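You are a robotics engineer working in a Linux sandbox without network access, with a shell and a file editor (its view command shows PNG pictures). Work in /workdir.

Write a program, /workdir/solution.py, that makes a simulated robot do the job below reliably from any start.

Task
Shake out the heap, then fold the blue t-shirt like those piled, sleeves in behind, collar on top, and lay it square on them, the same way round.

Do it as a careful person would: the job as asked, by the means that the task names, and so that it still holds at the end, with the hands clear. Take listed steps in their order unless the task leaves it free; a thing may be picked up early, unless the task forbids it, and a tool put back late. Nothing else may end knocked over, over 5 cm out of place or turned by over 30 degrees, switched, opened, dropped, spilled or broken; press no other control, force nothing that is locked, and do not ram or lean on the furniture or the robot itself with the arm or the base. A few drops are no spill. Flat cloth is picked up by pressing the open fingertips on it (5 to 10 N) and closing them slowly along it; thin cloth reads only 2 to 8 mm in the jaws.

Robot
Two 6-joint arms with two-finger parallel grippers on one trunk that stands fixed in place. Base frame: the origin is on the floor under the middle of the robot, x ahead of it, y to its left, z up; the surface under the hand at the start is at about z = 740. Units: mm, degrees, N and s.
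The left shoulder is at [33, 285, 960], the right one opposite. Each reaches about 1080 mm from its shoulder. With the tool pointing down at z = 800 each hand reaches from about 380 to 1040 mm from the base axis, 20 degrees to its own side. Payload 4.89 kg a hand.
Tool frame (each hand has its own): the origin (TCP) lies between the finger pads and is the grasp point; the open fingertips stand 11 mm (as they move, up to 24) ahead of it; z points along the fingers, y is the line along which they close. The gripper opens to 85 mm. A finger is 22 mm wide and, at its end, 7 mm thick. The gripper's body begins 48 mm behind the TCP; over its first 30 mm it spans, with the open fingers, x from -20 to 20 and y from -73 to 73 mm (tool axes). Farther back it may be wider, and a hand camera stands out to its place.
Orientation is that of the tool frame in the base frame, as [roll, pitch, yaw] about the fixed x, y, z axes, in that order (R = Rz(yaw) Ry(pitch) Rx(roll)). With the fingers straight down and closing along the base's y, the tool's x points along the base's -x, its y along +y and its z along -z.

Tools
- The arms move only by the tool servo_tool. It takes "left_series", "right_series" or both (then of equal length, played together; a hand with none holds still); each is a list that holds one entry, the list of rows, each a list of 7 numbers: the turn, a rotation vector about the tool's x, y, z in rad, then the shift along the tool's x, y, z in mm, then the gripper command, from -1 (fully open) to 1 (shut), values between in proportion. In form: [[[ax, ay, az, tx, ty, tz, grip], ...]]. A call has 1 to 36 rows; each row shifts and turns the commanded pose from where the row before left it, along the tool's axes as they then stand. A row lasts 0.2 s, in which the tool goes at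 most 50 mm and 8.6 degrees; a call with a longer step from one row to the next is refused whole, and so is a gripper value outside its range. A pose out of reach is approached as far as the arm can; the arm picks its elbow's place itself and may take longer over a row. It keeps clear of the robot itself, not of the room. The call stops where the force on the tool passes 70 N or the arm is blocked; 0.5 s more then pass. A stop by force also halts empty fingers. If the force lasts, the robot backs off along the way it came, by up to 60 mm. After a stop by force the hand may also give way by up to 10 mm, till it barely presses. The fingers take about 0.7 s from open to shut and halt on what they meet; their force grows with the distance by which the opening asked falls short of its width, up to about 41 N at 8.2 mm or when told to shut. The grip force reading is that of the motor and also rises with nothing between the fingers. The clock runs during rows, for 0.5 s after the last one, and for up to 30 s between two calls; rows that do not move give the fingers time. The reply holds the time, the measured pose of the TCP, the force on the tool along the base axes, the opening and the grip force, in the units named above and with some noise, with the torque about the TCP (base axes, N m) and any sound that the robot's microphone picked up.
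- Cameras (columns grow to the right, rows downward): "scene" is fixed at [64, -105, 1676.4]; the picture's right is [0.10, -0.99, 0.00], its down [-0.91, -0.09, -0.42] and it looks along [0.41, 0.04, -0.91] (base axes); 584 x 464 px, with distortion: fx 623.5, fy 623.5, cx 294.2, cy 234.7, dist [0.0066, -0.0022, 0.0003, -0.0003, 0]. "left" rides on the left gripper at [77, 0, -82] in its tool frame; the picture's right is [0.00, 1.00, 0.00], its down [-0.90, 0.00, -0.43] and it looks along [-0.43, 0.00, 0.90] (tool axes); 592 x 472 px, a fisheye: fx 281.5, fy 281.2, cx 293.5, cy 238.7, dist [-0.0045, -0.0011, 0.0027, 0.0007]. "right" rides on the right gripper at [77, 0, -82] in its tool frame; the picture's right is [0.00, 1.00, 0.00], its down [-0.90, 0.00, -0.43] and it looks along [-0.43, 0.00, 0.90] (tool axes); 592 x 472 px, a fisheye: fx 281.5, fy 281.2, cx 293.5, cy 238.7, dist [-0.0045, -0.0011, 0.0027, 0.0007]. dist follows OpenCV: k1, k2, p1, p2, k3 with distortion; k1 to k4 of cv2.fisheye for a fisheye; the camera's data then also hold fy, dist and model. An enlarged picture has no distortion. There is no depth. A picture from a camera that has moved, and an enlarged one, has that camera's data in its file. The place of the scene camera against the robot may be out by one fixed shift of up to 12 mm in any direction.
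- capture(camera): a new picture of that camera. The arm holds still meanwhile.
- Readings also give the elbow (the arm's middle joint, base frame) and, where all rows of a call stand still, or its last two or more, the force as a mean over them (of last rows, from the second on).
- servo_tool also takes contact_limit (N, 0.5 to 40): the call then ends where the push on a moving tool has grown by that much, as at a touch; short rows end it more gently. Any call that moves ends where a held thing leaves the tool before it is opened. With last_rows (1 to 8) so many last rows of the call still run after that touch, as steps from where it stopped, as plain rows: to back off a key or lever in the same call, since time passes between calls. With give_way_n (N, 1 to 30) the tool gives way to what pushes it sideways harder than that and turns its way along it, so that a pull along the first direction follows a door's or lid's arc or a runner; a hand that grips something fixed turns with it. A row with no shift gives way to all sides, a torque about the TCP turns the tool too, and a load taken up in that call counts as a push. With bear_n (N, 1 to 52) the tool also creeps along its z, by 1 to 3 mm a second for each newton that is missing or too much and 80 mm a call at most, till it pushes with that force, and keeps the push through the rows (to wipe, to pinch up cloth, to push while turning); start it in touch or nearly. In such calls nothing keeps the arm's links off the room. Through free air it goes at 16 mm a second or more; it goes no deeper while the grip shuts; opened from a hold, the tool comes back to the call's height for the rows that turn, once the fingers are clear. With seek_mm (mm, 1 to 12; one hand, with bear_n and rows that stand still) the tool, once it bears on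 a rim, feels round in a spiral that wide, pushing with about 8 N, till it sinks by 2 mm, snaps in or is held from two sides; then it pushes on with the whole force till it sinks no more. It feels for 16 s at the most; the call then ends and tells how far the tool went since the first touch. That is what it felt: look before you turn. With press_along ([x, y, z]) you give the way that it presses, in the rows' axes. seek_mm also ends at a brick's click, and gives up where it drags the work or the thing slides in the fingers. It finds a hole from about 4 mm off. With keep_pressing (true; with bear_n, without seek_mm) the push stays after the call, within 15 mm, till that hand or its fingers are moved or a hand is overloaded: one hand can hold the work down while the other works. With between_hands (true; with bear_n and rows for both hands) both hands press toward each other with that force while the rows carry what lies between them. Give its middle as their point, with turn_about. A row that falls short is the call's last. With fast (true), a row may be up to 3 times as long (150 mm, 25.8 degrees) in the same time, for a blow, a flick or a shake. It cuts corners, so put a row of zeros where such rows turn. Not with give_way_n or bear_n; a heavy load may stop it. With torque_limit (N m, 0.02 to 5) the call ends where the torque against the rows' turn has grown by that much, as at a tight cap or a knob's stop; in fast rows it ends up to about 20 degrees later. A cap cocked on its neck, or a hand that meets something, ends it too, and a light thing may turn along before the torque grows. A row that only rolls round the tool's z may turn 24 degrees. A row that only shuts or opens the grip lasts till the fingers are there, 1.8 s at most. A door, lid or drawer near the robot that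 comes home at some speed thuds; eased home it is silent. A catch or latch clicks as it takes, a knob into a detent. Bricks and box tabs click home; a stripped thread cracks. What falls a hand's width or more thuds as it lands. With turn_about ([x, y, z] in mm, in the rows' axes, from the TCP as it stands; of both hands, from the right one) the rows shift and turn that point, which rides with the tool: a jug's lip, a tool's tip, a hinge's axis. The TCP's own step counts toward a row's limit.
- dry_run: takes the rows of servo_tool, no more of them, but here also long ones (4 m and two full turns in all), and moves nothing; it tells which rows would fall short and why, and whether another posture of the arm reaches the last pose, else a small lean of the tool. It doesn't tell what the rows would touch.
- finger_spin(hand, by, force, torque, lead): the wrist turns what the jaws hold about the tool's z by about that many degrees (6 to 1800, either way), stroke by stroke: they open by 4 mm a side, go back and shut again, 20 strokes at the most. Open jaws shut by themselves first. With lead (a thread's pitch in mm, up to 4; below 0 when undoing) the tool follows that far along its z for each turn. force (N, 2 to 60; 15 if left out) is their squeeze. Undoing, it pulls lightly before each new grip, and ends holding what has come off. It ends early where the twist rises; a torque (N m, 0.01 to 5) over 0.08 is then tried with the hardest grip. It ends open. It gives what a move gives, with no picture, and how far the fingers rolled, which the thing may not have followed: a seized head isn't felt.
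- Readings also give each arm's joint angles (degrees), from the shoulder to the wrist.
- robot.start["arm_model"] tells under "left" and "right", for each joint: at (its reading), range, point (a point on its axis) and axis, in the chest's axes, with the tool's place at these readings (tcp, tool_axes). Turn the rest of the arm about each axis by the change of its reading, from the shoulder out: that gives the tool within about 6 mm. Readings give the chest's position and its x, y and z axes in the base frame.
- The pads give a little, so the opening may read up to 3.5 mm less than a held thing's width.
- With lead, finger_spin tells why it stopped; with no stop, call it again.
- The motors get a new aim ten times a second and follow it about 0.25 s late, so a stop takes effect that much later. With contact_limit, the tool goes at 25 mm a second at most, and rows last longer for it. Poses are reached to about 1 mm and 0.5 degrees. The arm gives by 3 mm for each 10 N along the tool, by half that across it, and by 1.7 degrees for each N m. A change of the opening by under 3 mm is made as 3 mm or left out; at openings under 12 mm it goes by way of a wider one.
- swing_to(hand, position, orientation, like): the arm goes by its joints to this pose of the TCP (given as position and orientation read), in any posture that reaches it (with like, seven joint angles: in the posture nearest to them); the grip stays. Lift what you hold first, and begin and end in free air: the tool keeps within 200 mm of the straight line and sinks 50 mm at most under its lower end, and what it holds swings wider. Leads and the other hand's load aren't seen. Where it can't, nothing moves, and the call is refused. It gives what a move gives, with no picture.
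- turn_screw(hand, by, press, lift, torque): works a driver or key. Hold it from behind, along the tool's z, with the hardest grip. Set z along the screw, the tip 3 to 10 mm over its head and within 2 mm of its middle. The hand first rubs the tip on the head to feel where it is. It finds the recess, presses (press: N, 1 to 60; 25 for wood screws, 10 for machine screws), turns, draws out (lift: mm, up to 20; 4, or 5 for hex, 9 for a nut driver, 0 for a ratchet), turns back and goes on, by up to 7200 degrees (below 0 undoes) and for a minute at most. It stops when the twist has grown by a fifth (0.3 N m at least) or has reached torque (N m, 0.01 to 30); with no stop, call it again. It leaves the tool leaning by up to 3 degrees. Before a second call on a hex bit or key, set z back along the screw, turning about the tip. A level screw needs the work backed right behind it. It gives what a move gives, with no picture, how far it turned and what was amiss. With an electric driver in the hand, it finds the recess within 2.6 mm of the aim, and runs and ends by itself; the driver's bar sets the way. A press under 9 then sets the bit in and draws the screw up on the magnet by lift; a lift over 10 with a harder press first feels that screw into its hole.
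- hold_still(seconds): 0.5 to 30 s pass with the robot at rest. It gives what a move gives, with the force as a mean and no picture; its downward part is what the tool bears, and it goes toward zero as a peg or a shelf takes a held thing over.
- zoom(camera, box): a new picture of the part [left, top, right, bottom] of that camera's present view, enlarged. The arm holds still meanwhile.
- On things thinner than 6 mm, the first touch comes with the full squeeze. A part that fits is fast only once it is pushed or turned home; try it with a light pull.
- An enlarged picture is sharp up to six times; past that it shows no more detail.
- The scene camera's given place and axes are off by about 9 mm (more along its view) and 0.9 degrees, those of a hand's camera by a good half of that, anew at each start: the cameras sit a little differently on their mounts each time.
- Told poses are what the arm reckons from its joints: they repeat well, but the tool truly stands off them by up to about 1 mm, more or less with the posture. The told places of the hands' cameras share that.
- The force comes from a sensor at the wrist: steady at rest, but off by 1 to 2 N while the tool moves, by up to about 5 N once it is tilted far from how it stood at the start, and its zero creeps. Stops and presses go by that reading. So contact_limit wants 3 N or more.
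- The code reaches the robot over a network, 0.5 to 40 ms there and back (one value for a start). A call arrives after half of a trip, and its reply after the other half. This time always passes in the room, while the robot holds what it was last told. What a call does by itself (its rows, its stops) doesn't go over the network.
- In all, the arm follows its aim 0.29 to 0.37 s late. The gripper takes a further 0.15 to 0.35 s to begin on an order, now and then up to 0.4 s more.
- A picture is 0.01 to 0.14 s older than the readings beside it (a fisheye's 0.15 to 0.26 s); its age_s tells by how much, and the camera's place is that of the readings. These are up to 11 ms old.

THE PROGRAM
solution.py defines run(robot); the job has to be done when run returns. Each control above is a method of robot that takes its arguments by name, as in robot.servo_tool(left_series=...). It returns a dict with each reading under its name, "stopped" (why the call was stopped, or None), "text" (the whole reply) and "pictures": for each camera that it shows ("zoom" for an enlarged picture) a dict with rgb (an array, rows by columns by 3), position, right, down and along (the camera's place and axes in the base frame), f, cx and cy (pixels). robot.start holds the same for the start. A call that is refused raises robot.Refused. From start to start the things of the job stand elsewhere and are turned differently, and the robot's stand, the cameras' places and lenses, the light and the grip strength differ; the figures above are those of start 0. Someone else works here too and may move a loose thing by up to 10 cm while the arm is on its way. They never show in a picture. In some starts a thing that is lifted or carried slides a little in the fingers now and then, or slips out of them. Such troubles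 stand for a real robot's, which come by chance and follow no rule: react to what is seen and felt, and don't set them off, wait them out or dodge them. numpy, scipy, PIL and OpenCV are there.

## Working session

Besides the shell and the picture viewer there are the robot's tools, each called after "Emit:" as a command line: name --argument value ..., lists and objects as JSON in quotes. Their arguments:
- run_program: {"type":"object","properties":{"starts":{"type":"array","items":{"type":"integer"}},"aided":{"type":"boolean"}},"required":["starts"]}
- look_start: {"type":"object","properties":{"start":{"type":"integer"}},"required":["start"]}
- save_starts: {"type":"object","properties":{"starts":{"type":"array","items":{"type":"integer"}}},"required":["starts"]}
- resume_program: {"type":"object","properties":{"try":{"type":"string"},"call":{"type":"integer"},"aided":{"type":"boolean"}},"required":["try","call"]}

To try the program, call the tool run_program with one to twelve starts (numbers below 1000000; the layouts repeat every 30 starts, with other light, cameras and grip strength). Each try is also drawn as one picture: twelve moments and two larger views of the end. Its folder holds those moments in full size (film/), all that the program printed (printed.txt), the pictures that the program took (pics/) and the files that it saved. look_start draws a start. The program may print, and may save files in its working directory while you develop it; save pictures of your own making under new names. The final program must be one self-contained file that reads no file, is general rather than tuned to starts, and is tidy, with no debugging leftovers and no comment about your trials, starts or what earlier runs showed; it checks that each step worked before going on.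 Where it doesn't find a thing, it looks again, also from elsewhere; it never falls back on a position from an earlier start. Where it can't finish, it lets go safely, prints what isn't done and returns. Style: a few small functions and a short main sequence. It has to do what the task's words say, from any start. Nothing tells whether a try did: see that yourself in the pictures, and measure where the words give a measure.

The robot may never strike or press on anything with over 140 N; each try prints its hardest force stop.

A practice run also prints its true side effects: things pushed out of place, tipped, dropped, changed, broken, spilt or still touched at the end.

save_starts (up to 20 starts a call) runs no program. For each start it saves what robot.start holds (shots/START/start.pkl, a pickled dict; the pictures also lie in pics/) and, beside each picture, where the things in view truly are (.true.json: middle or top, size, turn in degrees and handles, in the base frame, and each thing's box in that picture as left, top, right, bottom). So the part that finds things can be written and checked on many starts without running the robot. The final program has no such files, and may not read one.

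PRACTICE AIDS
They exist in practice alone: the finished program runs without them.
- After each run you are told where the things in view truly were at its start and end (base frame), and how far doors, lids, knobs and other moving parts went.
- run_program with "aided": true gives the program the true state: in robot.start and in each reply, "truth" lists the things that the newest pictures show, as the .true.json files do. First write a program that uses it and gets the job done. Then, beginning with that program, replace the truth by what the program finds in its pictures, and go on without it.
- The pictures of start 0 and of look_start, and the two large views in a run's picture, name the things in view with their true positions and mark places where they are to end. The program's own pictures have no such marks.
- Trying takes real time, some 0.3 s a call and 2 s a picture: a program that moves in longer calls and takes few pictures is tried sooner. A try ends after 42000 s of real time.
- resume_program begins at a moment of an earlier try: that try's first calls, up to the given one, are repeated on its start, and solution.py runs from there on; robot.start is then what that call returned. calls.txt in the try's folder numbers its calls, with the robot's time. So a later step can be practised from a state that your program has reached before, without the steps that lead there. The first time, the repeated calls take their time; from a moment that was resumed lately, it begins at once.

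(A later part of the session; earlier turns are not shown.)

View /workdir/out/m.png

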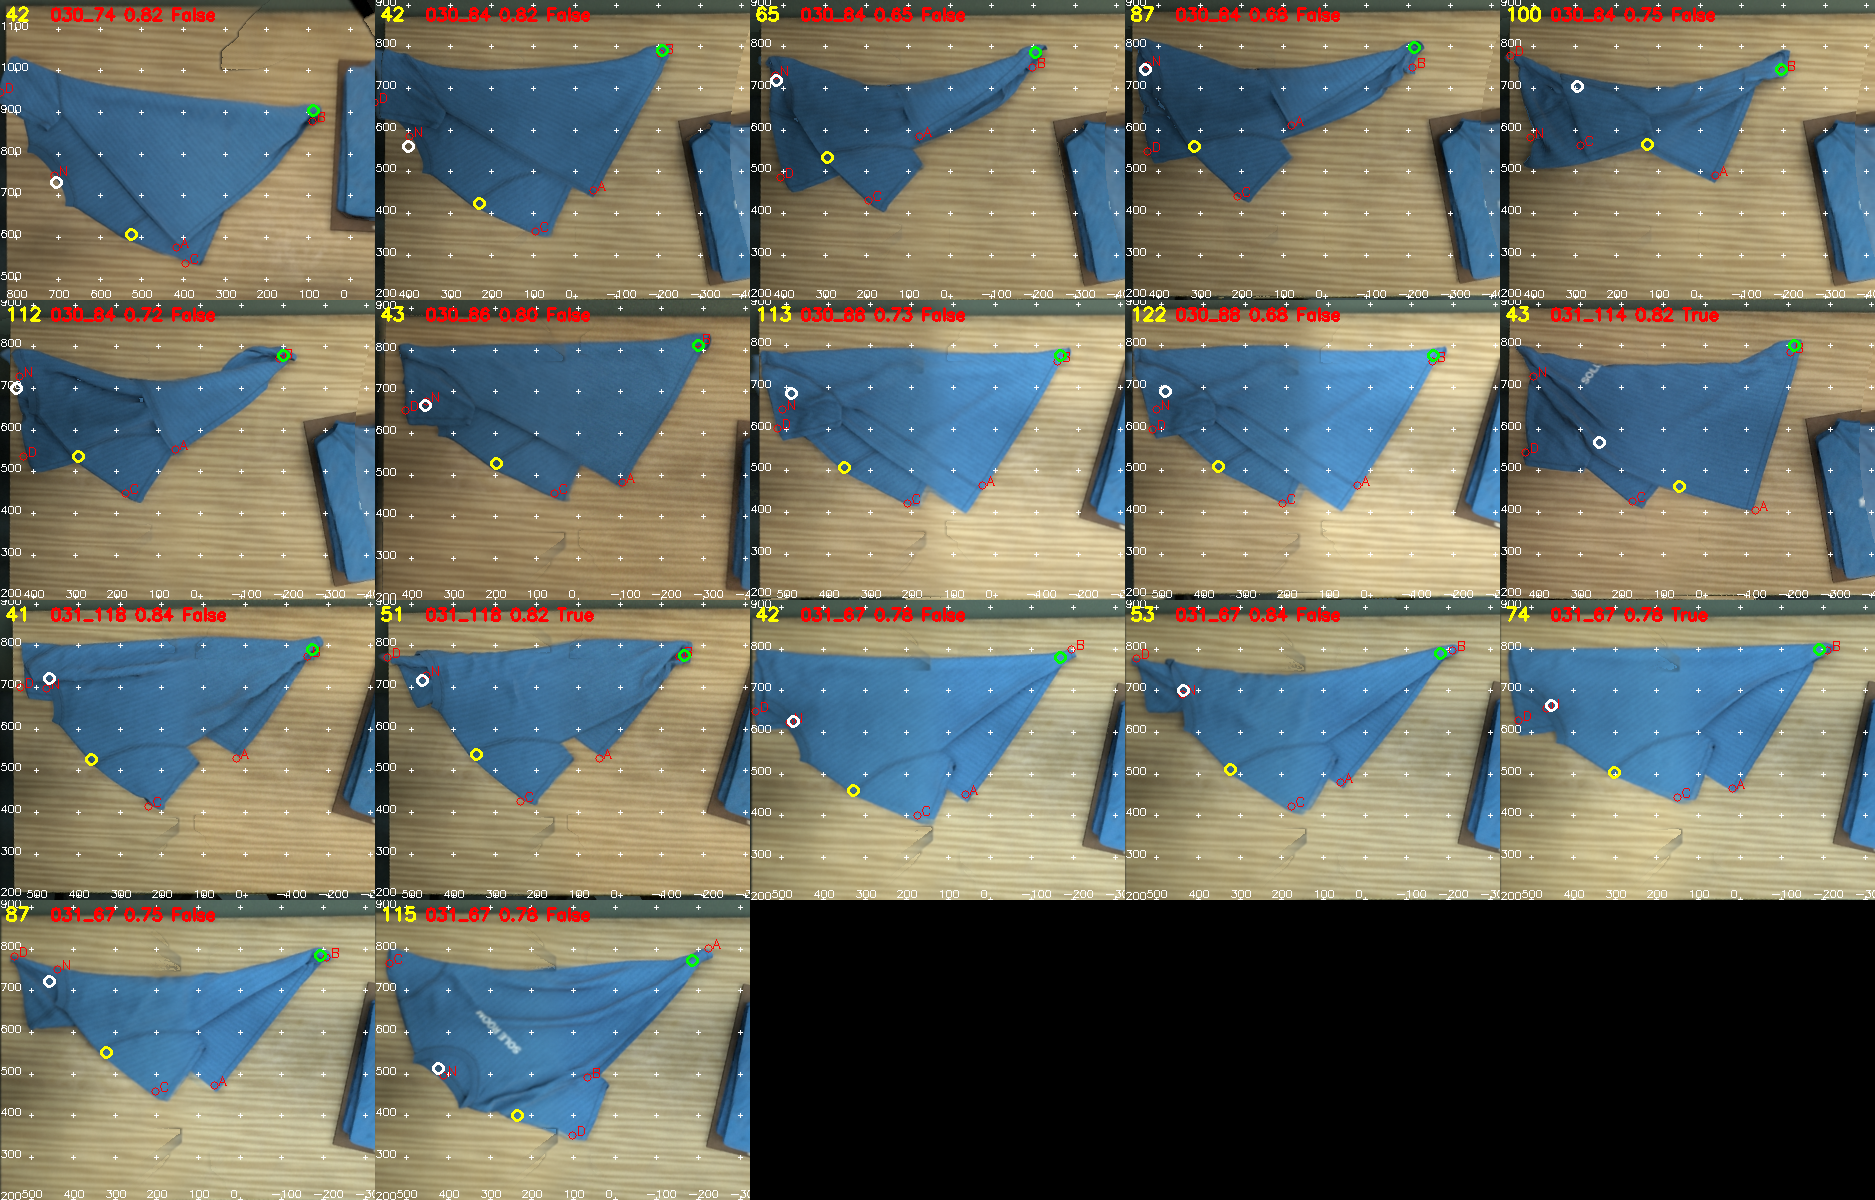

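```bash
cd /workdir; ls; ls dev; wc -l dev/p*.py; cat dev/mk.sh; nproc
```

```text
dev
out
pics
runs
shots
solution.py
start0
bak028
bak030
bak031
cache
debug.py
e1.py
e10.py
e11.py
e2.py
e3.py
e4.py
e5.py
e6.py
e7.py
e8.py
e9.py
fv.py
gap.py
gap2.py
geo.py
k1.py
k2.py
kin.py
lay.py
layouts.py
lib0.py
lib1.py
looks.py
m2.py
m3.py
m4.py
m5.py
m6.py
m7.py
m8.py
m9.py
mall.sh
mk.sh
mkr.sh
mock.py
mont.py
mont2.py
mr.py
old_p1c.py
old_p1d.py
old_p3c.py
old_p3d.py
old_p3e.py
old_p4.py
old_p4b.py
old_p4c.py
old_p4d.py
old_p4e.py
old_p4f.py
old_p4g.py
p1_arms.py
p2_see.py
p3_shirt.py
p4_do.py
p5_main.py
pk.py
r0.py
r1.py
r2.py
r3.py
r4.py
r5.py
r6.py
show.py
sol_021.py
st.py
t1.py
t10.py
t11.py
t12.py
t13.py
t14.py
t15.py
t16.py
t17.py
t18.py
t19.py
t2.py
t20.py
t21.py
t22.py
t23.py
t24.py
t25.py
t26.py
t3.py
t4.py
t5.py
t6.py
t7.py
t8.py
t9.py
tc.py
tv.py
v.py
vv.py
  211 dev/p1_arms.py
  243 dev/p2_see.py
  227 dev/p3_shirt.py
  428 dev/p4_do.py
  141 dev/p5_main.py
   25 dev/pk.py
 1275 total
# dev build: mk.sh [extra file]; final build: mk.sh final
cd /workdir/dev
if [ "$1" = final ]; then cat p1_arms.py p2_see.py p3_shirt.py p4_do.py p5_main.py | grep -v '#DBG' > ../solution.py
else cat p1_arms.py p2_see.py p3_shirt.py p4_do.py p5_main.py debug.py $1 > ../solution.py; fi
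2
```

```bash
cd /workdir; cat dev/p1_arms.py dev/p2_see.py
```

```text
"""Shake out the t-shirt, fold it like those on the pile and lay it on them."""
import cv2
import numpy as np
from scipy.spatial import cKDTree
from scipy.spatial.transform import Rotation

TABLE = 740.0
LEFT, RIGHT = HANDS = ("left", "right")
SIDE = {LEFT: 1, RIGHT: -1}
ARM_BASE = {LEFT: np.array([60.0, 420.0, 960.0]), RIGHT: np.array([60.0, -420.0, 960.0])}
TIP = 24.0          # shut fingertips ahead of the TCP
WRIST = 266.0       # wrist behind the shut fingertips
OPEN = 85.0
CAMERA = 77.0       # camera beside the TCP
GIVE = 0.3          # mm that the arm yields to each newton
BITE = 50.0         # opening with which flat cloth is pinched
THIN = 0.4          # least opening that shows cloth between the fingers
TAUT = 1.5          # pull between the hands at which cloth is taut
DROP = 530.0        # height from which the shirt hangs clear of the table by one side
WIDTH, LENGTH = 276.0, 376.0    # the folded shirt
ROLL = 6.0          # cloth taken up by the turn of a fold
VIEWS = 540, 680, 440   # x of the places from which the whole table is looked over
STEPS = 28          # steps after which the job is given up; it takes nine if all goes well


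class Trouble(Exception):
    """A step did not work; the hands let go and the shirt is looked at anew."""


def unit(degrees):
    a = np.radians(degrees)
    return np.array([np.cos(a), np.sin(a)])


def bearing(v):
    return np.degrees(np.arctan2(v[1], v[0]))


def across(v):
    """v turned a quarter to the left."""
    return np.stack([-v[..., 1], v[..., 0]], -1)


# ---------------------------------------------------------------- the arms
# A pose is [x, y, z of the shut fingertips, yaw, lean towards x, lean towards y].

def attitude(p):
    lean = Rotation.from_rotvec([p[5], -p[4], 0], degrees=True)
    return lean * Rotation.from_euler("ZY", [p[3], 180], degrees=True)


def raised(p, height):
    return p + [0, 0, height, 0, 0, 0]


def heading(hand, xy):
    """Bearing of the plane in which the arm reaches for xy."""
    d = np.asarray(xy)[:2] - ARM_BASE[hand][:2]
    return bearing(d) + SIDE[hand] * np.degrees(np.arcsin(min(1, 134 / np.hypot(*d))))


def extension(hand, tip, leans):
    """Distance from shoulder to wrist for each lean of the fingers."""
    along = Rotation.from_rotvec(np.c_[leans[:, 1], -leans[:, 0], 0 * leans[:, 0]], degrees=True).apply([0, 0, -1])
    w = tip - WRIST * along - ARM_BASE[hand]
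    r = np.maximum(np.hypot(w[:, 0], w[:, 1]), 135)
    plane = np.arctan2(w[:, 1], w[:, 0]) + SIDE[hand] * np.arcsin(134 / r)
    pitch = np.arctan2(along[:, 0] * np.cos(plane) + along[:, 1] * np.sin(plane), -along[:, 2])
    return np.hypot(np.sqrt(r * r - 134 ** 2) - 100 * np.cos(pitch), w[:, 2] - 100 * np.sin(pitch))


def pose(hand, xy, z, yaw, level=False, lean=np.zeros(2)):
    """Fingers down, leaning no more than reach asks; `level` keeps both tips equally high."""
    tip = np.array([xy[0], xy[1], z], float)
    plane = heading(hand, tip)
    yaw = np.clip(yaw, plane - 168, plane + 168)
    more = np.arange(-34.0, 35) if level else np.arange(-30.0, 100)
    leans = lean + more[:, None] * unit(yaw if level else plane) - level * (lean @ unit(yaw + 90)) * unit(yaw + 90)
    reach = extension(hand, tip, leans)
    strain = np.maximum(reach - 785, 0) + np.maximum(270 - reach, 0)
    return np.r_[tip, yaw, leans[np.argmin(strain + 0.3 * np.abs(more))]]


def level_yaw(hand, xy, yaw):
    """The yaw nearest to this one at which the hand reaches xy with both fingertips on the table."""
    for share in np.linspace(0, 1, 7):
        nearer = yaw + share * ((heading(hand, xy) - yaw + 90) % 180 - 90)
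        p = pose(hand, xy, TABLE + 30, nearer, level=True)
        if extension(hand, p[:3], p[None, 4:])[0] < 788:
            break
    return nearer


def radius(hand, xy):
    return np.linalg.norm(xy - ARM_BASE[hand][:2], axis=-1)


def within(hand, xy, most):
    """The point nearest to xy within this radius of the arm's base."""
    return xy - (xy - ARM_BASE[hand][:2]) * max(1 - most / radius(hand, xy), 0)


def farthest(hand, y, radius):
    """The greatest x at this y within `radius` of the arm's base."""
    base = ARM_BASE[hand]
    return base[0] + np.sqrt(max(radius ** 2 - (y - base[1]) ** 2, 0))


class Arms:
    def __init__(self, robot):
        self.robot, self.reading = robot, robot.start
        self.opening = {h: OPEN if self.width(h) > 12 else 0.0 for h in HANDS}
        self.pose = {h: self.measured(h) for h in HANDS}
        self.corner = np.full(2, np.inf)
        self.mount = {h: np.zeros(3) for h in HANDS}

    def poses(self, places, level=False):
        """A pose for each hand's (xy, z, yaw). Wrists lean away from each other, the trunk and the walls."""
        apart, most = np.zeros(2), {h: 0.0 if radius(h, place[0]) > 900 else 32.0 for h, place in places.items()}
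        x, y = places[LEFT][0] if LEFT in places else (0, 0)
        outward = np.clip((470 - x) / 4, 0, 50) * np.clip((-y - 60) / 160, 0, 1)
        for _ in range(4):
            result = {}
            for h, (xy, z, yaw) in places.items():
                lean = -SIDE[h] * unit(bearing(apart)) * min(np.linalg.norm(apart), most[h])
                lean += np.clip((xy - self.corner + [115, 90]) / [2, 4.5], 0, [30, 16]) - [outward, 0]
                result[h] = pose(h, xy, z, yaw, level, lean)
            if len(result) == 2:
                gap = np.subtract(*(result[h][:2] - attitude(result[h]).apply([0, 0, WRIST])[:2] for h in HANDS))
                apart += unit(bearing(gap)) * max(245 + 35 * (0 in most.values()) - np.linalg.norm(gap), 0) / 9
        return result

    def width(self, hand):
        return self.reading[hand + "_grip_width"]

    def holds(self, hand, least=THIN):
        return self.opening[hand] == 0 and self.width(hand) > least

    def force(self, hand):
        return np.array(self.reading[hand + "_force"], float)

    def tool(self, hand):
        turn = Rotation.from_euler("xyz", self.reading[hand + "_orientation"], degrees=True)
        return np.array(self.reading[hand + "_position"], float), turn

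    def measured(self, hand):
        tcp, turn = self.tool(hand)
        along = turn.apply([0, 0, 1])
        lean = unit(bearing(along)) * np.degrees(np.arccos(np.clip(-along[2], -1, 1)))
        upright = Rotation.from_rotvec([-lean[1], lean[0], 0], degrees=True) * turn
        plane = heading(hand, tcp)
        yaw = plane + (bearing(upright.apply([-1, 0, 0])) - plane + 180) % 360 - 180
        return np.r_[tcp + TIP * along, yaw, lean]

    def rows(self, hand, track):
        at, turn = self.tool(hand)
        last, rows = self.pose[hand], []
        for p, opening in track:
            step = np.zeros(6)
            if not np.array_equal(p, last):
                aim = attitude(p)
                tcp = p[:3] - aim.apply([0, 0, TIP])
                step = np.r_[(turn.inv() * aim).as_rotvec(), turn.inv().apply(tcp - at)]
                at, turn, last = tcp, aim, p
            rows.append([*step.tolist(), float(1 - 2 * opening / OPEN)])
        return rows

    def go(self, *legs):
        """Each leg is a dict: a pose for left and right, `grip` ({hand: opening}), `step` (mm a row)."""
        now, opening = dict(self.pose), dict(self.opening)
        hands = [h for h in HANDS if any(h in leg or h in leg.get("grip", ()) for leg in legs)]
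        tracks = {h: [] for h in hands}
        for leg in legs:
            opening.update(leg.get("grip", {}))
            gap = {h: leg.get(h, now[h]) - now[h] for h in hands}
            n = max(max(np.linalg.norm(g[:3]) / leg.get("step", 90), np.linalg.norm(g[3:]) / 18)
                    for g in gap.values())
            n = max(1, int(np.ceil(n - 0.1)))
            for h in hands:
                tracks[h] += [(now[h] + gap[h] * (k / n), opening[h]) for k in range(1, n + 1)]
                now[h] = tracks[h][-1][0]
        for first in range(0, len(tracks[hands[0]]), 36):
            self.play({h: t[first:first + 36] for h, t in tracks.items()})

    def play(self, tracks):
        series = {h + "_series": [self.rows(h, t)] for h, t in tracks.items()}
        try:
            self.reading = self.robot.servo_tool(**series, fast=True)
        except self.robot.Refused as why:
            self.pose = {h: self.measured(h) for h in HANDS}
            raise Trouble(f"a move was refused: {why}")
        stopped = self.reading["stopped"]
        if any(np.linalg.norm((self.measured(h) - track[-1][0])[:3]) > 40 for h, track in tracks.items()):
            stopped = stopped or "an arm fell short of its aim"
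        for h, track in tracks.items():
            self.pose[h], self.opening[h] = track[-1]
            if stopped or np.linalg.norm((self.measured(h) - self.pose[h])[:3]) > 4:
                self.pose[h] = self.measured(h)
            if stopped:
                self.opening[h] = min(self.width(h), OPEN) if self.width(h) > 12 else 0.0
        if stopped:
            raise Trouble(stopped)

    def picture(self, camera):
        pic = self.robot.capture(camera=camera)["pictures"][camera]
        if camera == "scene": return pic  #DBG
        return dict(pic, position=pic["position"] + self.tool(camera)[1].apply(self.mount[camera]))

    def pictures(self):
        return [self.picture(h) for h in HANDS]


# ---------------------------------------------------------------- seeing

CELL = 2.0
WOOD = -0.41        # blueness of the table
GRID = np.stack(np.meshgrid(np.arange(100, 1300, CELL), np.arange(-860, 940, CELL), indexing="ij"), -1)

# Half of the flat shirt's outline: mm to the side of its middle, mm down from the collar.
COLLAR, SHOULDER, ARMPIT, HEM = (80, 0), (207, 66), (234, 275), (230, 677)
BODY = [[(-80, 0), (-40, 20), (40, 20), COLLAR, SHOULDER], [(234, 295), (232, 480)]]
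SLEEVES = [[SHOULDER, (368, 177), (283, 280), ARMPIT]], [[SHOULDER, (339, 219), (281, 305), (234, 288)]]
PRINT = 186         # from the collar down to the lettering
STITCHES = 14       # from the hem up to its stitches
CURLED = 70         # square mm of folds that show a collar turned over
CORNER = [[(231, 540), HEM, (90, 677)]]
FOLDED = [(0, 8), (70, 0), (85, 14), (137, 22), (137, 352), (0, 352)]


def project(pic, points):
    """Pixel of each point in a hand's fisheye picture, and whether it lies in view."""
    d = points - np.asarray(pic["position"])
    x, y, z = d @ np.asarray(pic["right"]), d @ np.asarray(pic["down"]), d @ np.asarray(pic["along"])
    r = np.hypot(x, y) + 1e-9
    angle = np.arctan2(r, z)
    scale = angle * np.polyval([*pic["dist"][::-1], 1], angle ** 2) / r
    u, v = pic["cx"] + pic["f"] * x * scale, pic["cy"] + pic["fy"] * y * scale
    rows, columns = pic["rgb"].shape[:2]
    return u, v, (angle < 1.0) & (u > 1) & (v > 1) & (u < columns - 2) & (v < rows - 2)


def blueness(pic):
    """log(blue / red), balanced on the wood; nan on the dark fingers."""
    rgb = cv2.GaussianBlur(np.asarray(pic["rgb"], np.float32), (0, 0), 0.7) + 3
    blue, bright = np.log(rgb[..., 2] / rgb[..., 0]), rgb.max(2)
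    wood = (blue < -0.2) & (bright > 90)
    if wood.sum() > 3000:
        blue -= np.median(blue[wood]) - WOOD
    dark = (bright < 0.3 * np.percentile(bright, 90)) & (blue < 0.55)
    blue[cv2.dilate(cv2.morphologyEx(dark.astype("u1"), cv2.MORPH_OPEN, disc(4)), disc(4)) > 0] = np.nan
    return blue


def disc(mm):
    return cv2.getStructuringElement(cv2.MORPH_ELLIPSE, (2 * int(mm / CELL) + 1,) * 2)


def plan(pics, z):
    """Blueness of the plane at height z on GRID, from the picture that sees each place best."""
    points = np.dstack([GRID[::4, ::4], np.full(GRID[::4, ::4].shape[:2], z)])
    fine = [(np.indices(GRID.shape[:2])[k] / 4).astype("f4") for k in (1, 0)]
    total, weights = 0, 0
    for pic in pics:
        u, v, seen = project(pic, points)
        worth = seen * (np.linalg.norm(points - np.asarray(pic["position"]), axis=2) / 500) ** -16
        u, v, worth = (cv2.remap(a.astype("f4"), *fine, cv2.INTER_LINEAR) for a in (u, v, worth))
        blue = cv2.remap(blueness(pic), u, v, cv2.INTER_LINEAR, borderValue=np.nan)
        worth[np.isnan(blue)] = 0
        total, weights = total + np.nan_to_num(blue) * worth, weights + worth
    return np.where(weights > 0, total / np.maximum(weights, 1e-30), np.nan)


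def largest(mask):
    count, labels, stats, _ = cv2.connectedComponentsWithStats(mask.astype("u1"))
    return labels == 1 + np.argmax(stats[1:, cv2.CC_STAT_AREA]) if count > 1 else labels > 0


def filled(mask):
    outlines, _ = cv2.findContours(mask.astype("u1"), cv2.RETR_EXTERNAL, cv2.CHAIN_APPROX_NONE)
    return cv2.drawContours(np.zeros(mask.shape, "u1"), outlines, -1, 1, -1) > 0


def blue_parts(blue):
    core = cv2.morphologyEx((blue > 0.45).astype("u1"), cv2.MORPH_OPEN, disc(4))
    return (cv2.dilate(core, disc(4)) > 0) & (blue > 0.12)


def lettering(blue, mask):
    """The points of the pale print that lie within a mask of cloth."""
    shade = cv2.medianBlur((np.nan_to_num(blue, nan=1).clip(0, 1) * 255).astype("u1"), 31) / 255
    return GRID[(cv2.erode(mask.astype("u1"), disc(8)) > 0) & (blue < shade - 0.3)]


def dark_lines(pic, points, z):
    """Seams and folds that run along the rows of a 1 mm grid: how much darker they are than the cloth beside them."""
    u, v, _ = project(pic, np.dstack([points, np.full(points.shape[:2], z)]))
    grey = np.log(np.asarray(pic["rgb"], np.float32).sum(2) + 9)
    shade = cv2.GaussianBlur(cv2.remap(grey, u.astype("f4"), v.astype("f4"), cv2.INTER_CUBIC), (0, 0), 2, sigmaY=0.7)
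    return np.minimum(np.roll(shade, 4, 0), np.roll(shade, -4, 0)) - shade


def offset(first, second, xy):
    """The shift between two plans of the cloth round xy."""
    i, j = np.round((xy - GRID[0, 0]) / CELL).astype(int)
    a, b = (np.pad(p.clip(-0.2, 0.4), 130, constant_values=np.nan)[i:i + 261, j:j + 261] for p in (first, second))
    shifts = np.mgrid[-16:17, -16:17].reshape(2, -1).T
    misfit = [np.nanmean(np.abs(a - np.roll(b, shift, (0, 1)))[30:-30, 30:-30]) for shift in shifts]
    return shifts[np.argmin(misfit)] * CELL


def rim(mask, blue):
    """Points and outward normals of the mask's outline where it borders on wood."""
    outlines, _ = cv2.findContours(mask.astype("u1"), cv2.RETR_EXTERNAL, cv2.CHAIN_APPROX_NONE)
    j, i = np.vstack([o[::2, 0] for o in outlines]).T
    slope = np.stack([g[i, j] for g in np.gradient(cv2.GaussianBlur(mask.astype("f4"), (0, 0), 2.5))], -1)
    normals = -slope / (np.linalg.norm(slope, axis=1, keepdims=True) + 1e-9)
    points = GRID[i, j] + normals * CELL / 2
    real = at(blue, points + 7 * normals) < -0.1
    return points[real], normals[real]


def at(chart, points):
    cells = np.clip(np.round((points - GRID[0, 0]) / CELL).astype(int), 0, np.array(chart.shape) - 1)
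    return chart[cells[..., 0], cells[..., 1]]


def turned(points, degrees):
    c, s = unit(degrees)
    return np.asarray(points, float) @ np.array([[c, s], [-s, c]])


def pattern(lines, side=1):
    """Points and outward normals along lines of corners, in a frame whose x points to the collar."""
    lines = [np.array([(-down, side * out) for out, down in line], float) for line in lines]
    points, normals = [], []
    for a, b in (pair for line in lines for pair in zip(line, line[1:])):
        length = np.linalg.norm(b - a)
        n = int(np.ceil(length / 12))
        points += [a + (b - a) * (k + 0.5) / n for k in range(n)]
        normals += [-side * across((b - a) / length)] * n
    return np.array(points), np.array(normals)


class Match:
    """A pattern drawn onto an outline: its origin, the bearing of its x and the share of it that fits."""

    def __init__(self, edge, shape, centre, angle):
        points, normals = edge
        tree, middle = cKDTree(np.c_[points, 14 * normals]), shape[0].mean(0)
        for limit in (25, 20, 16, 13, 11, 11, 11):
            own, facing = turned(shape[0] - middle, angle), turned(shape[1], angle)
            distance, k = tree.query(np.c_[centre + own, 14 * facing])
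            fits = distance < limit
            lever = np.c_[facing, np.sum(across(own) * facing, 1) / 100][fits]
            off = np.sum((points[k] - centre - own) * facing, 1)[fits]
            shift = np.linalg.solve(lever.T @ lever + 0.3 * np.eye(3), lever.T @ off)
            centre, angle = centre + shift[:2], angle + np.degrees(shift[2] / 100)
        self.origin, self.angle = centre - turned(middle, angle), angle
        self.share, self.misfit = fits.mean(), np.minimum(distance, 11).mean()

    def place(self, out, down):
        return self.origin + turned(np.stack([-np.asarray(down), out], -1), self.angle)


def matches(edge, shape, angles, about=None, count=8):
    """The likeliest places of a pattern on an outline, found by votes."""
    points, normals = edge[0][::2], edge[1][::2]
    peaks = []
    for angle in angles if len(points) > 20 else ():
        i, j = np.nonzero(normals @ turned(shape[1], angle).T > 0.93)
        votes = points[i] - turned(shape[0] - shape[0].mean(0), angle)[j]
        if about is not None:
            votes = votes[np.linalg.norm(votes - about, axis=1) < 110]
        box = np.histogram2d(*votes.T, bins=(120, 180), range=((100, 1300), (-860, 940)))[0]
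        box = cv2.GaussianBlur(box, (3, 3), 0.8)
        k = np.unravel_index(np.argmax(box), box.shape)
        peaks.append((-box[k], angle, GRID[0, 0] + 10 * np.array(k) + 5))
    return [Match(edge, shape, centre, angle) for _, angle, centre in sorted(peaks)[:count]]


class Pile:
    """The folded shirts: middle, bearing of the collar, size and height of the top."""

    def __init__(self, pic, about=None, top=TABLE + 45):
        blue = plan([pic], top - 6)
        self.mask = mask = filled(blue_parts(blue))
        if not mask.any():
            raise Trouble("the pile is not in view")
        edge, shape = rim(mask, blue), [np.vstack(a) for a in zip(pattern([FOLDED]), pattern([FOLDED], -1))]
        found = matches(edge, shape, range(0, 360, 4), about)
        found += [Match(edge, shape, m.origin + turned(shape[0].mean(0), m.angle), m.angle + 180) for m in found]
        best = min(found, key=lambda m: m.misfit, default=None)
        if best is None or best.share < 0.5:
            raise Trouble("the pile is not in view")
        self.angle, self.top, self.share = (best.angle + 180) % 360 - 180, top, best.share
        points, normals = turned(edge[0] - best.origin, -best.angle), turned(edge[1], -best.angle)

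        def side(axis, sign, expected):
            own = points[(sign * normals[:, axis] > 0.8) & (np.abs(points[:, axis] - expected) < 15)
                         & (np.abs(points - [-FOLDED[-1][1] / 2, 0]) < 200).all(1), axis]
            return sign * np.percentile(sign * own, 85 if expected == 0 else 50) if len(own) > 10 else expected

        half, length = FOLDED[-2]
        collar, fold, left, right = side(0, 1, 0), side(0, -1, -length), side(1, 1, half), side(1, -1, -half)
        self.length, self.width = collar - fold, left - right
        self.centre = best.place((left + right) / 2, -(collar + fold) / 2)
        self.left = self.centre[1] + np.abs(unit(self.angle)[::-1]) @ [self.length, self.width] / 2
        self.print = self.print_on(blue, mask)

    def print_on(self, blue, mask):
        """The lettering on top, in the pile's own axes."""
        points = lettering(blue, mask)
        return turned(points[self.covers(points, 0)] - self.centre, -self.angle)

    def covers(self, points, margin):
        own = np.abs(turned(points - self.centre, -self.angle))
        return (own[..., 0] < self.length / 2 + margin) & (own[..., 1] < self.width / 2 + margin)



class Top:
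    """The shirt that has been laid on the pile, placed by its lettering."""

    def __init__(self, pic, pile):
        self.pic, self.pile, blue = pic, pile, plan([pic], pile.top + 4)
        mask = filled(blue_parts(blue))
        new = GRID[mask & (cv2.dilate(pile.mask.astype("u1"), disc(4)) == 0)]
        self.overhang = np.sum(pile.covers(new, 90) & ~pile.covers(new, 25)) * CELL ** 2
        text = pile.print_on(blue, mask)
        self.face_up = len(text) > max(0.6 * len(pile.print), 20)
        self.print = text.mean(0) if self.face_up else np.zeros(2)
        self.turn = -np.degrees(np.arctan(np.polyfit(text[:, 1], text[:, 0], 1)[0])) if self.face_up else 0.0
        self.angle, self.short = pile.angle + self.turn, pile.length / 2 + 7 - PRINT - self.print[0]
        note("top", self.face_up, "over", self.overhang, "print", self.print, "turn", self.turn, "short", self.short, "curl", self.curl(1), self.curl(-1))  #DBG

    def place(self, up, left):
        own = self.print + turned(np.stack([up, left], -1), self.turn)
        return self.pile.centre + turned(own, self.pile.angle)

    def curl(self, side):
        """The area of folds on this shoulder, where nothing but smooth cloth should be."""
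        up, out = np.mgrid[70:170, 0:125]
        shoulder = (up > 90) & (out < 115) & (up < np.minimum(81 + 80 * (np.maximum(out - 14, 0) / 86) ** 2.3, 150))
        return np.sum(shoulder & (dark_lines(self.pic, self.place(up, side * out), self.pile.top + 12) > 0.045))

    def in_place(self, short):
        """Whether it lies face up and square, with its collar no more than `short` from its due place."""
        return self.face_up and abs(self.turn) < 7 and abs(self.print[1]) < 25 and -22 < self.short < short

    def flat(self):
        return max(self.curl(1), self.curl(-1)) <= CURLED

    def neat(self):
        return self.in_place(21) and self.flat() and self.overhang < 200
```

```bash
cd /workdir; cat dev/p3_shirt.py
```

```text
class Bench:
    """The table's edges and the pile."""

    def __init__(self, pics):
        blue = plan(pics, TABLE)
        wood = cv2.morphologyEx((blue < -0.2).astype("u1"), cv2.MORPH_OPEN, disc(10)) > 0
        wood &= largest(cv2.dilate((wood | blue_parts(blue)).astype("u1"), disc(6)))
        xs, ys = GRID[wood.sum(1) * CELL > 200, 0, 0], GRID[0, wood.sum(0) * CELL > 200, 1]
        if not len(xs) or not len(ys):
            raise Trouble("the table is not in view")
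        self.near, self.far, self.left = xs[0], xs[-1], ys[-1]
        self.pile = Pile(pics[-1])

    def workable(self, points):
        """Whether the fingers can come down on the table at these points."""
        x, y = points[..., 0], points[..., 1]
        return ((x > max(self.near + 22, 325)) & (x < self.far - 88) & (y < self.left - 14)
                & (radius(LEFT, points) > 285) & (radius(RIGHT, points) > 285) & ~self.pile.covers(points, 42))


class Shirt:
    """The loose shirt as seen from above."""

    def __init__(self, pics, bench, z=TABLE + 5):
        self.bench, self.blue = bench, plan(pics, z)
        off = np.maximum.reduce([GRID[..., 0] - bench.far, GRID[..., 1] - bench.left, bench.near - GRID[..., 0]])
        self.blue[bench.pile.covers(GRID, 22) | (off > 70)] = np.nan
        parts = blue_parts(self.blue)
        self.blue[(off > -12) & ~parts] = WOOD
        self.mask = filled(largest(cv2.morphologyEx(parts.astype("u1"), cv2.MORPH_CLOSE, disc(6))))
        self.points = GRID[self.mask]
        self.area = len(self.points) * CELL ** 2
        if self.area < 15000:
            raise Trouble("the shirt is not in view")
        self.edge = rim(self.mask, self.blue)
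        self.depth = cv2.distanceTransform(self.mask.astype("u1"), cv2.DIST_L2, 5) * CELL
        self.lettering = lettering(self.blue, self.mask)

    def middle(self):
        """The point of the cloth nearest to its middle that is clear of the pile."""
        inside = GRID[self.depth >= min(16, self.depth.max())]
        return inside[np.argmin(np.linalg.norm(inside - self.points.mean(0), axis=1)
                                + 1e4 * self.bench.pile.covers(inside, 42))]

    def tip(self, hand, score):
        """The point in reach, a little inside the outline, at which `score` is highest."""
        inside = GRID[self.depth >= 16]
        inside = inside[self.bench.workable(inside) & (radius(hand, inside) < 1000)]
        if not len(inside):
            raise Trouble("the shirt lies out of reach")
        return inside[np.argmax(score(inside))]

    def axis(self):
        """The direction, to the left, of the outline's longest chord, and its length."""
        hull = cv2.convexHull(self.points.astype("f4"))[:, 0]
        chords = (hull[:, None] - hull).reshape(-1, 2)
        chord = chords[np.argmax(np.linalg.norm(chords, axis=1))]
        return unit((bearing(chord) + 20) % 180 - 20), np.linalg.norm(chord)

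    def last_cloth(self, start, way, inset):
        """Going from `start` along `way`: the point that lies `inset` before the cloth ends."""
        line = start + np.arange(0, 160.0)[:, None] * way
        return line[np.argmin(np.r_[at(self.mask, line[:-1]), False])] - inset * way

    def collar(self, start, up):
        """Where the line from `start` along `up` is level with the top of the collar."""
        along, aside = turned(self.points - start, -bearing(up)).T
        return start + up * (np.sort(np.where(np.abs(aside) < 130, along, 0))[-25] + 2)

    def neck(self, start, up):
        """The top of the collar, midway between the sides of the folded body."""
        top = self.collar(start, up)
        along, aside = turned(self.points - top, -bearing(up)).T
        slices = [aside[np.abs(along + down) < 4] for down in range(60, 240, 20)]
        shift = np.median([(s.max() + s.min()) / 2 if len(s) else 0 for s in slices])
        return top + across(up) * np.clip(shift, -35, 35)

    def flanks(self):
        """The sides of the shirt that lie flat from collar to armpit, the clearest first."""
        found = []
        for side in (1, -1):
            shapes = [pattern(BODY + sleeve, side) for sleeve in SLEEVES]
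            fits = [Flank(self, m, side) for s in shapes for m in matches(self.edge, s, range(0, 360, 6), count=5)]
            found += sorted(fits, key=lambda f: -f.score)[:1]
        return sorted(found, key=lambda f: -f.score)

    def free_side(self):
        """Shoulder and hem corner of the near side of a shirt that lies doubled from collar to hem, or None."""
        shapes = [pattern([[(150, 36)] + sleeve[0]]) for sleeve in SLEEVES]
        fits = [m for shape in shapes for m in matches(self.edge, shape, range(30, 85, 6), count=4)]
        sleeve = min(fits, key=lambda m: m.misfit, default=None)
        if sleeve is None or sleeve.share < 0.72:
            return None
        due, top = sleeve.place(*HEM), sleeve.place(205, 80)
        corner = self.tip(RIGHT, lambda p: p @ unit(sleeve.angle + 150) - 1e4 * (np.linalg.norm(p - due, axis=1) > 240))
        if 460 < np.linalg.norm(corner - sleeve.place(355, 195)) < 590:
            return {LEFT: self.tip(LEFT, lambda p: -np.linalg.norm(p - top, axis=1)), RIGHT: corner}


def loose_shirt(pics, bench, z=TABLE + 5):
    """The shirt beside the pile, or None if these pictures show none."""
    try:
        return Shirt(pics, bench, z)
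    except Trouble:
        return None


class Flank:
    """One side of the shirt: shoulder, sleeve and side seam, and the hem's corner if it lies square."""

    def __init__(self, shirt, match, side):
        self.shirt, self.side, share, body = shirt, side, match.share, pattern(BODY, side)
        self.match = match = Match(shirt.edge, body, match.origin + turned(body[0].mean(0), match.angle), match.angle)
        self.up, self.out = unit(match.angle), side * unit(match.angle + 90)
        out, down = np.meshgrid(np.arange(0, 200, 20), np.arange(90, 500, 20))
        self.score = (share + match.share) / 2 - 2 * np.mean(at(shirt.blue, match.place(side * out, down)) < -0.1)
        shape = pattern(CORNER, side)
        expected = match.origin + turned(shape[0].mean(0), match.angle)
        corners = matches(shirt.edge, shape, match.angle + np.arange(-18, 19, 6), expected, 3)
        self.corner = min(corners, key=lambda m: m.misfit, default=None)
        own = turned(shirt.lettering - match.origin, -match.angle)
        self.lettering = np.sum((np.abs(own[:, 0] + PRINT) < 45) & (np.abs(own[:, 1]) < 110)) * CELL ** 2

    def square(self):
        if self.corner is None or self.corner.share < 0.75:
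            return False
        seam = self.corner.place(self.side * HEM[0], HEM[1]) - self.match.place(self.side * ARMPIT[0], ARMPIT[1])
        return abs(np.linalg.norm(seam) - HEM[1] + ARMPIT[1]) < 40 and abs(seam @ self.out) < 45

    def shoulder(self, out):
        return self.shirt.last_cloth(self.match.place(self.side * out, 100), self.up, 20)

    def hem(self, out):
        return self.shirt.last_cloth(self.corner.place(self.side * out, HEM[1] - 60), -unit(self.corner.angle), 20)

    def hem_corner(self):
        """The corner between side seam and hem, if there is one near its due place."""
        due = self.match.place(self.side * HEM[0], HEM[1])
        corner = self.shirt.tip(RIGHT, lambda p: p @ (0.5 * self.out - self.up)
                                - 1e4 * (np.linalg.norm(p - due, axis=1) > 170))
        return corner if np.linalg.norm(corner - due) <= 170 else None

    def sleeve(self):
        """The outermost point of the sleeve at which the left hand can pinch it, or None."""
        points = self.match.place(self.side * np.array([332, 318, 305, 290, 275]), [186, 190, 190, 175, 155])
        points = points[(at(self.shirt.depth, points) > 14) & self.shirt.bench.workable(points)]
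        return min(points, key=lambda p: max(radius(LEFT, p), 950), default=None)

    def crease(self):
        """The ends, at shoulder and hem, of the fold on the other side, if it is straight and in its place."""
        up, left = turned(self.shirt.points - self.match.origin, -self.match.angle).T
        stations = np.linspace(60, 635, 30)
        out = np.array([np.max(-self.side * left[np.abs(up + s) < 4], initial=0) for s in stations]) + CELL / 2
        line = robust_line(stations, out)
        ends = self.match.place(-self.side * np.polyval(line, [50, 650]), [50, 650])
        halves = np.polyval(line, 50), (self.corner.place(self.side * HEM[0], 650) - ends[1]) @ self.out - HEM[0]
        wave = np.abs(out - np.polyval(line, stations)).max()
        note("crease", np.array(halves), wave)  #DBG
        return ends if wave < 14 and (np.abs(np.subtract(halves, WIDTH / 2)) < [18, 25]).all() else None


class Strip:
    """The shirt with both sides folded in and its collar to the left, measured along its length.

    It points along the middle between its sides or, if `boxed`, along the smallest box round it."""

    def __init__(self, shirt, boxed=False):
        self.shirt, centre = shirt, shirt.points.mean(0)
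        along, aside = turned(shirt.points - centre, -90).T
        stations = np.linspace(along.max() - 60, along.min() + 35, 40)
        slices = [aside[np.abs(along - s) < 4] for s in stations]
        sides = np.array([(s.max(), s.min()) if len(s) else (0, 0) for s in slices]).T
        lines = [robust_line(stations, side) for side in sides]
        self.bulge = max(np.max(sign * (s - np.polyval(k, stations))) for sign, s, k in zip((1, -1), sides, lines))
        self.widths = np.polyval(lines[0] - lines[1], stations[[0, -1]]) + CELL
        slope, offset = (lines[0] + lines[1]) / 2
        self.up = unit(box_bearing(shirt.points) if boxed else 90 + np.degrees(np.arctan(slope)))
        self.collar = shirt.collar(centre - [offset, 0], self.up)
        points, normals = shirt.edge
        down, out = (self.collar - points) @ self.up, (points - self.collar) @ across(self.up)
        on = (normals @ self.up < -0.8) & (np.abs(out) < 115) & (down > 100)
        slope, self.length = robust_line(out[on], down[on]) if on.sum() > 12 else (0, down.max())
        self.skew = abs(slope) * self.widths[1] / 2

    def neat(self, length):
        return (abs(self.length - length) < 0.04 * length and (np.abs(self.widths - WIDTH - 6) < 24).all()
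                and self.bulge < 13 and self.skew < 14)

    def place(self, out, down):
        return self.collar - down * self.up + out * across(self.up)


class Packet(Strip):
    """The strip folded in half. `hem` is how far below the collar its hem lies, found by the row of stitches."""

    def __init__(self, pic, bench):
        super().__init__(Shirt([pic], bench, TABLE + 10), boxed=True)
        down, out = np.mgrid[25:140, -108:109][..., None]
        dark = dark_lines(pic, self.place(out, down), TABLE + 14).clip(0, 0.03)[:, ::3]
        gain = dark[STITCHES:] + 0.5 * dark[:-STITCHES] + down[STITCHES:, 0] / 30000
        note("hem", 25 + line_end(gain.T[::-1]), 25 + line_end(gain.T))  #DBG
        self.hem = max(25 + line_end(gain.T[::-1]), 25 + line_end(gain.T), 2 * self.length + ROLL - HEM[1])


def line_end(gain):
    """Where the smooth line that gathers the most gain, step by step through this array, ends."""
    total = np.zeros(gain.shape[1])
    for step in gain:
        total = step + np.maximum(total, np.maximum(np.roll(total, 1), np.roll(total, -1)) - 0.006)
    return np.argmax(total)


def box_bearing(points):
    def area(angle):
        return np.prod(np.diff(np.percentile(turned(points, -angle), [0.5, 99.5], axis=0), axis=0))

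    return min(np.arange(75, 105, 0.25), key=area)


def robust_line(x, y):
    weights = np.ones(len(x))
    for _ in range(8):
        line = np.polyfit(x, y, 1, w=weights)
        weights = 1 / np.hypot(y - np.polyval(line, x), 3)
    return line
```

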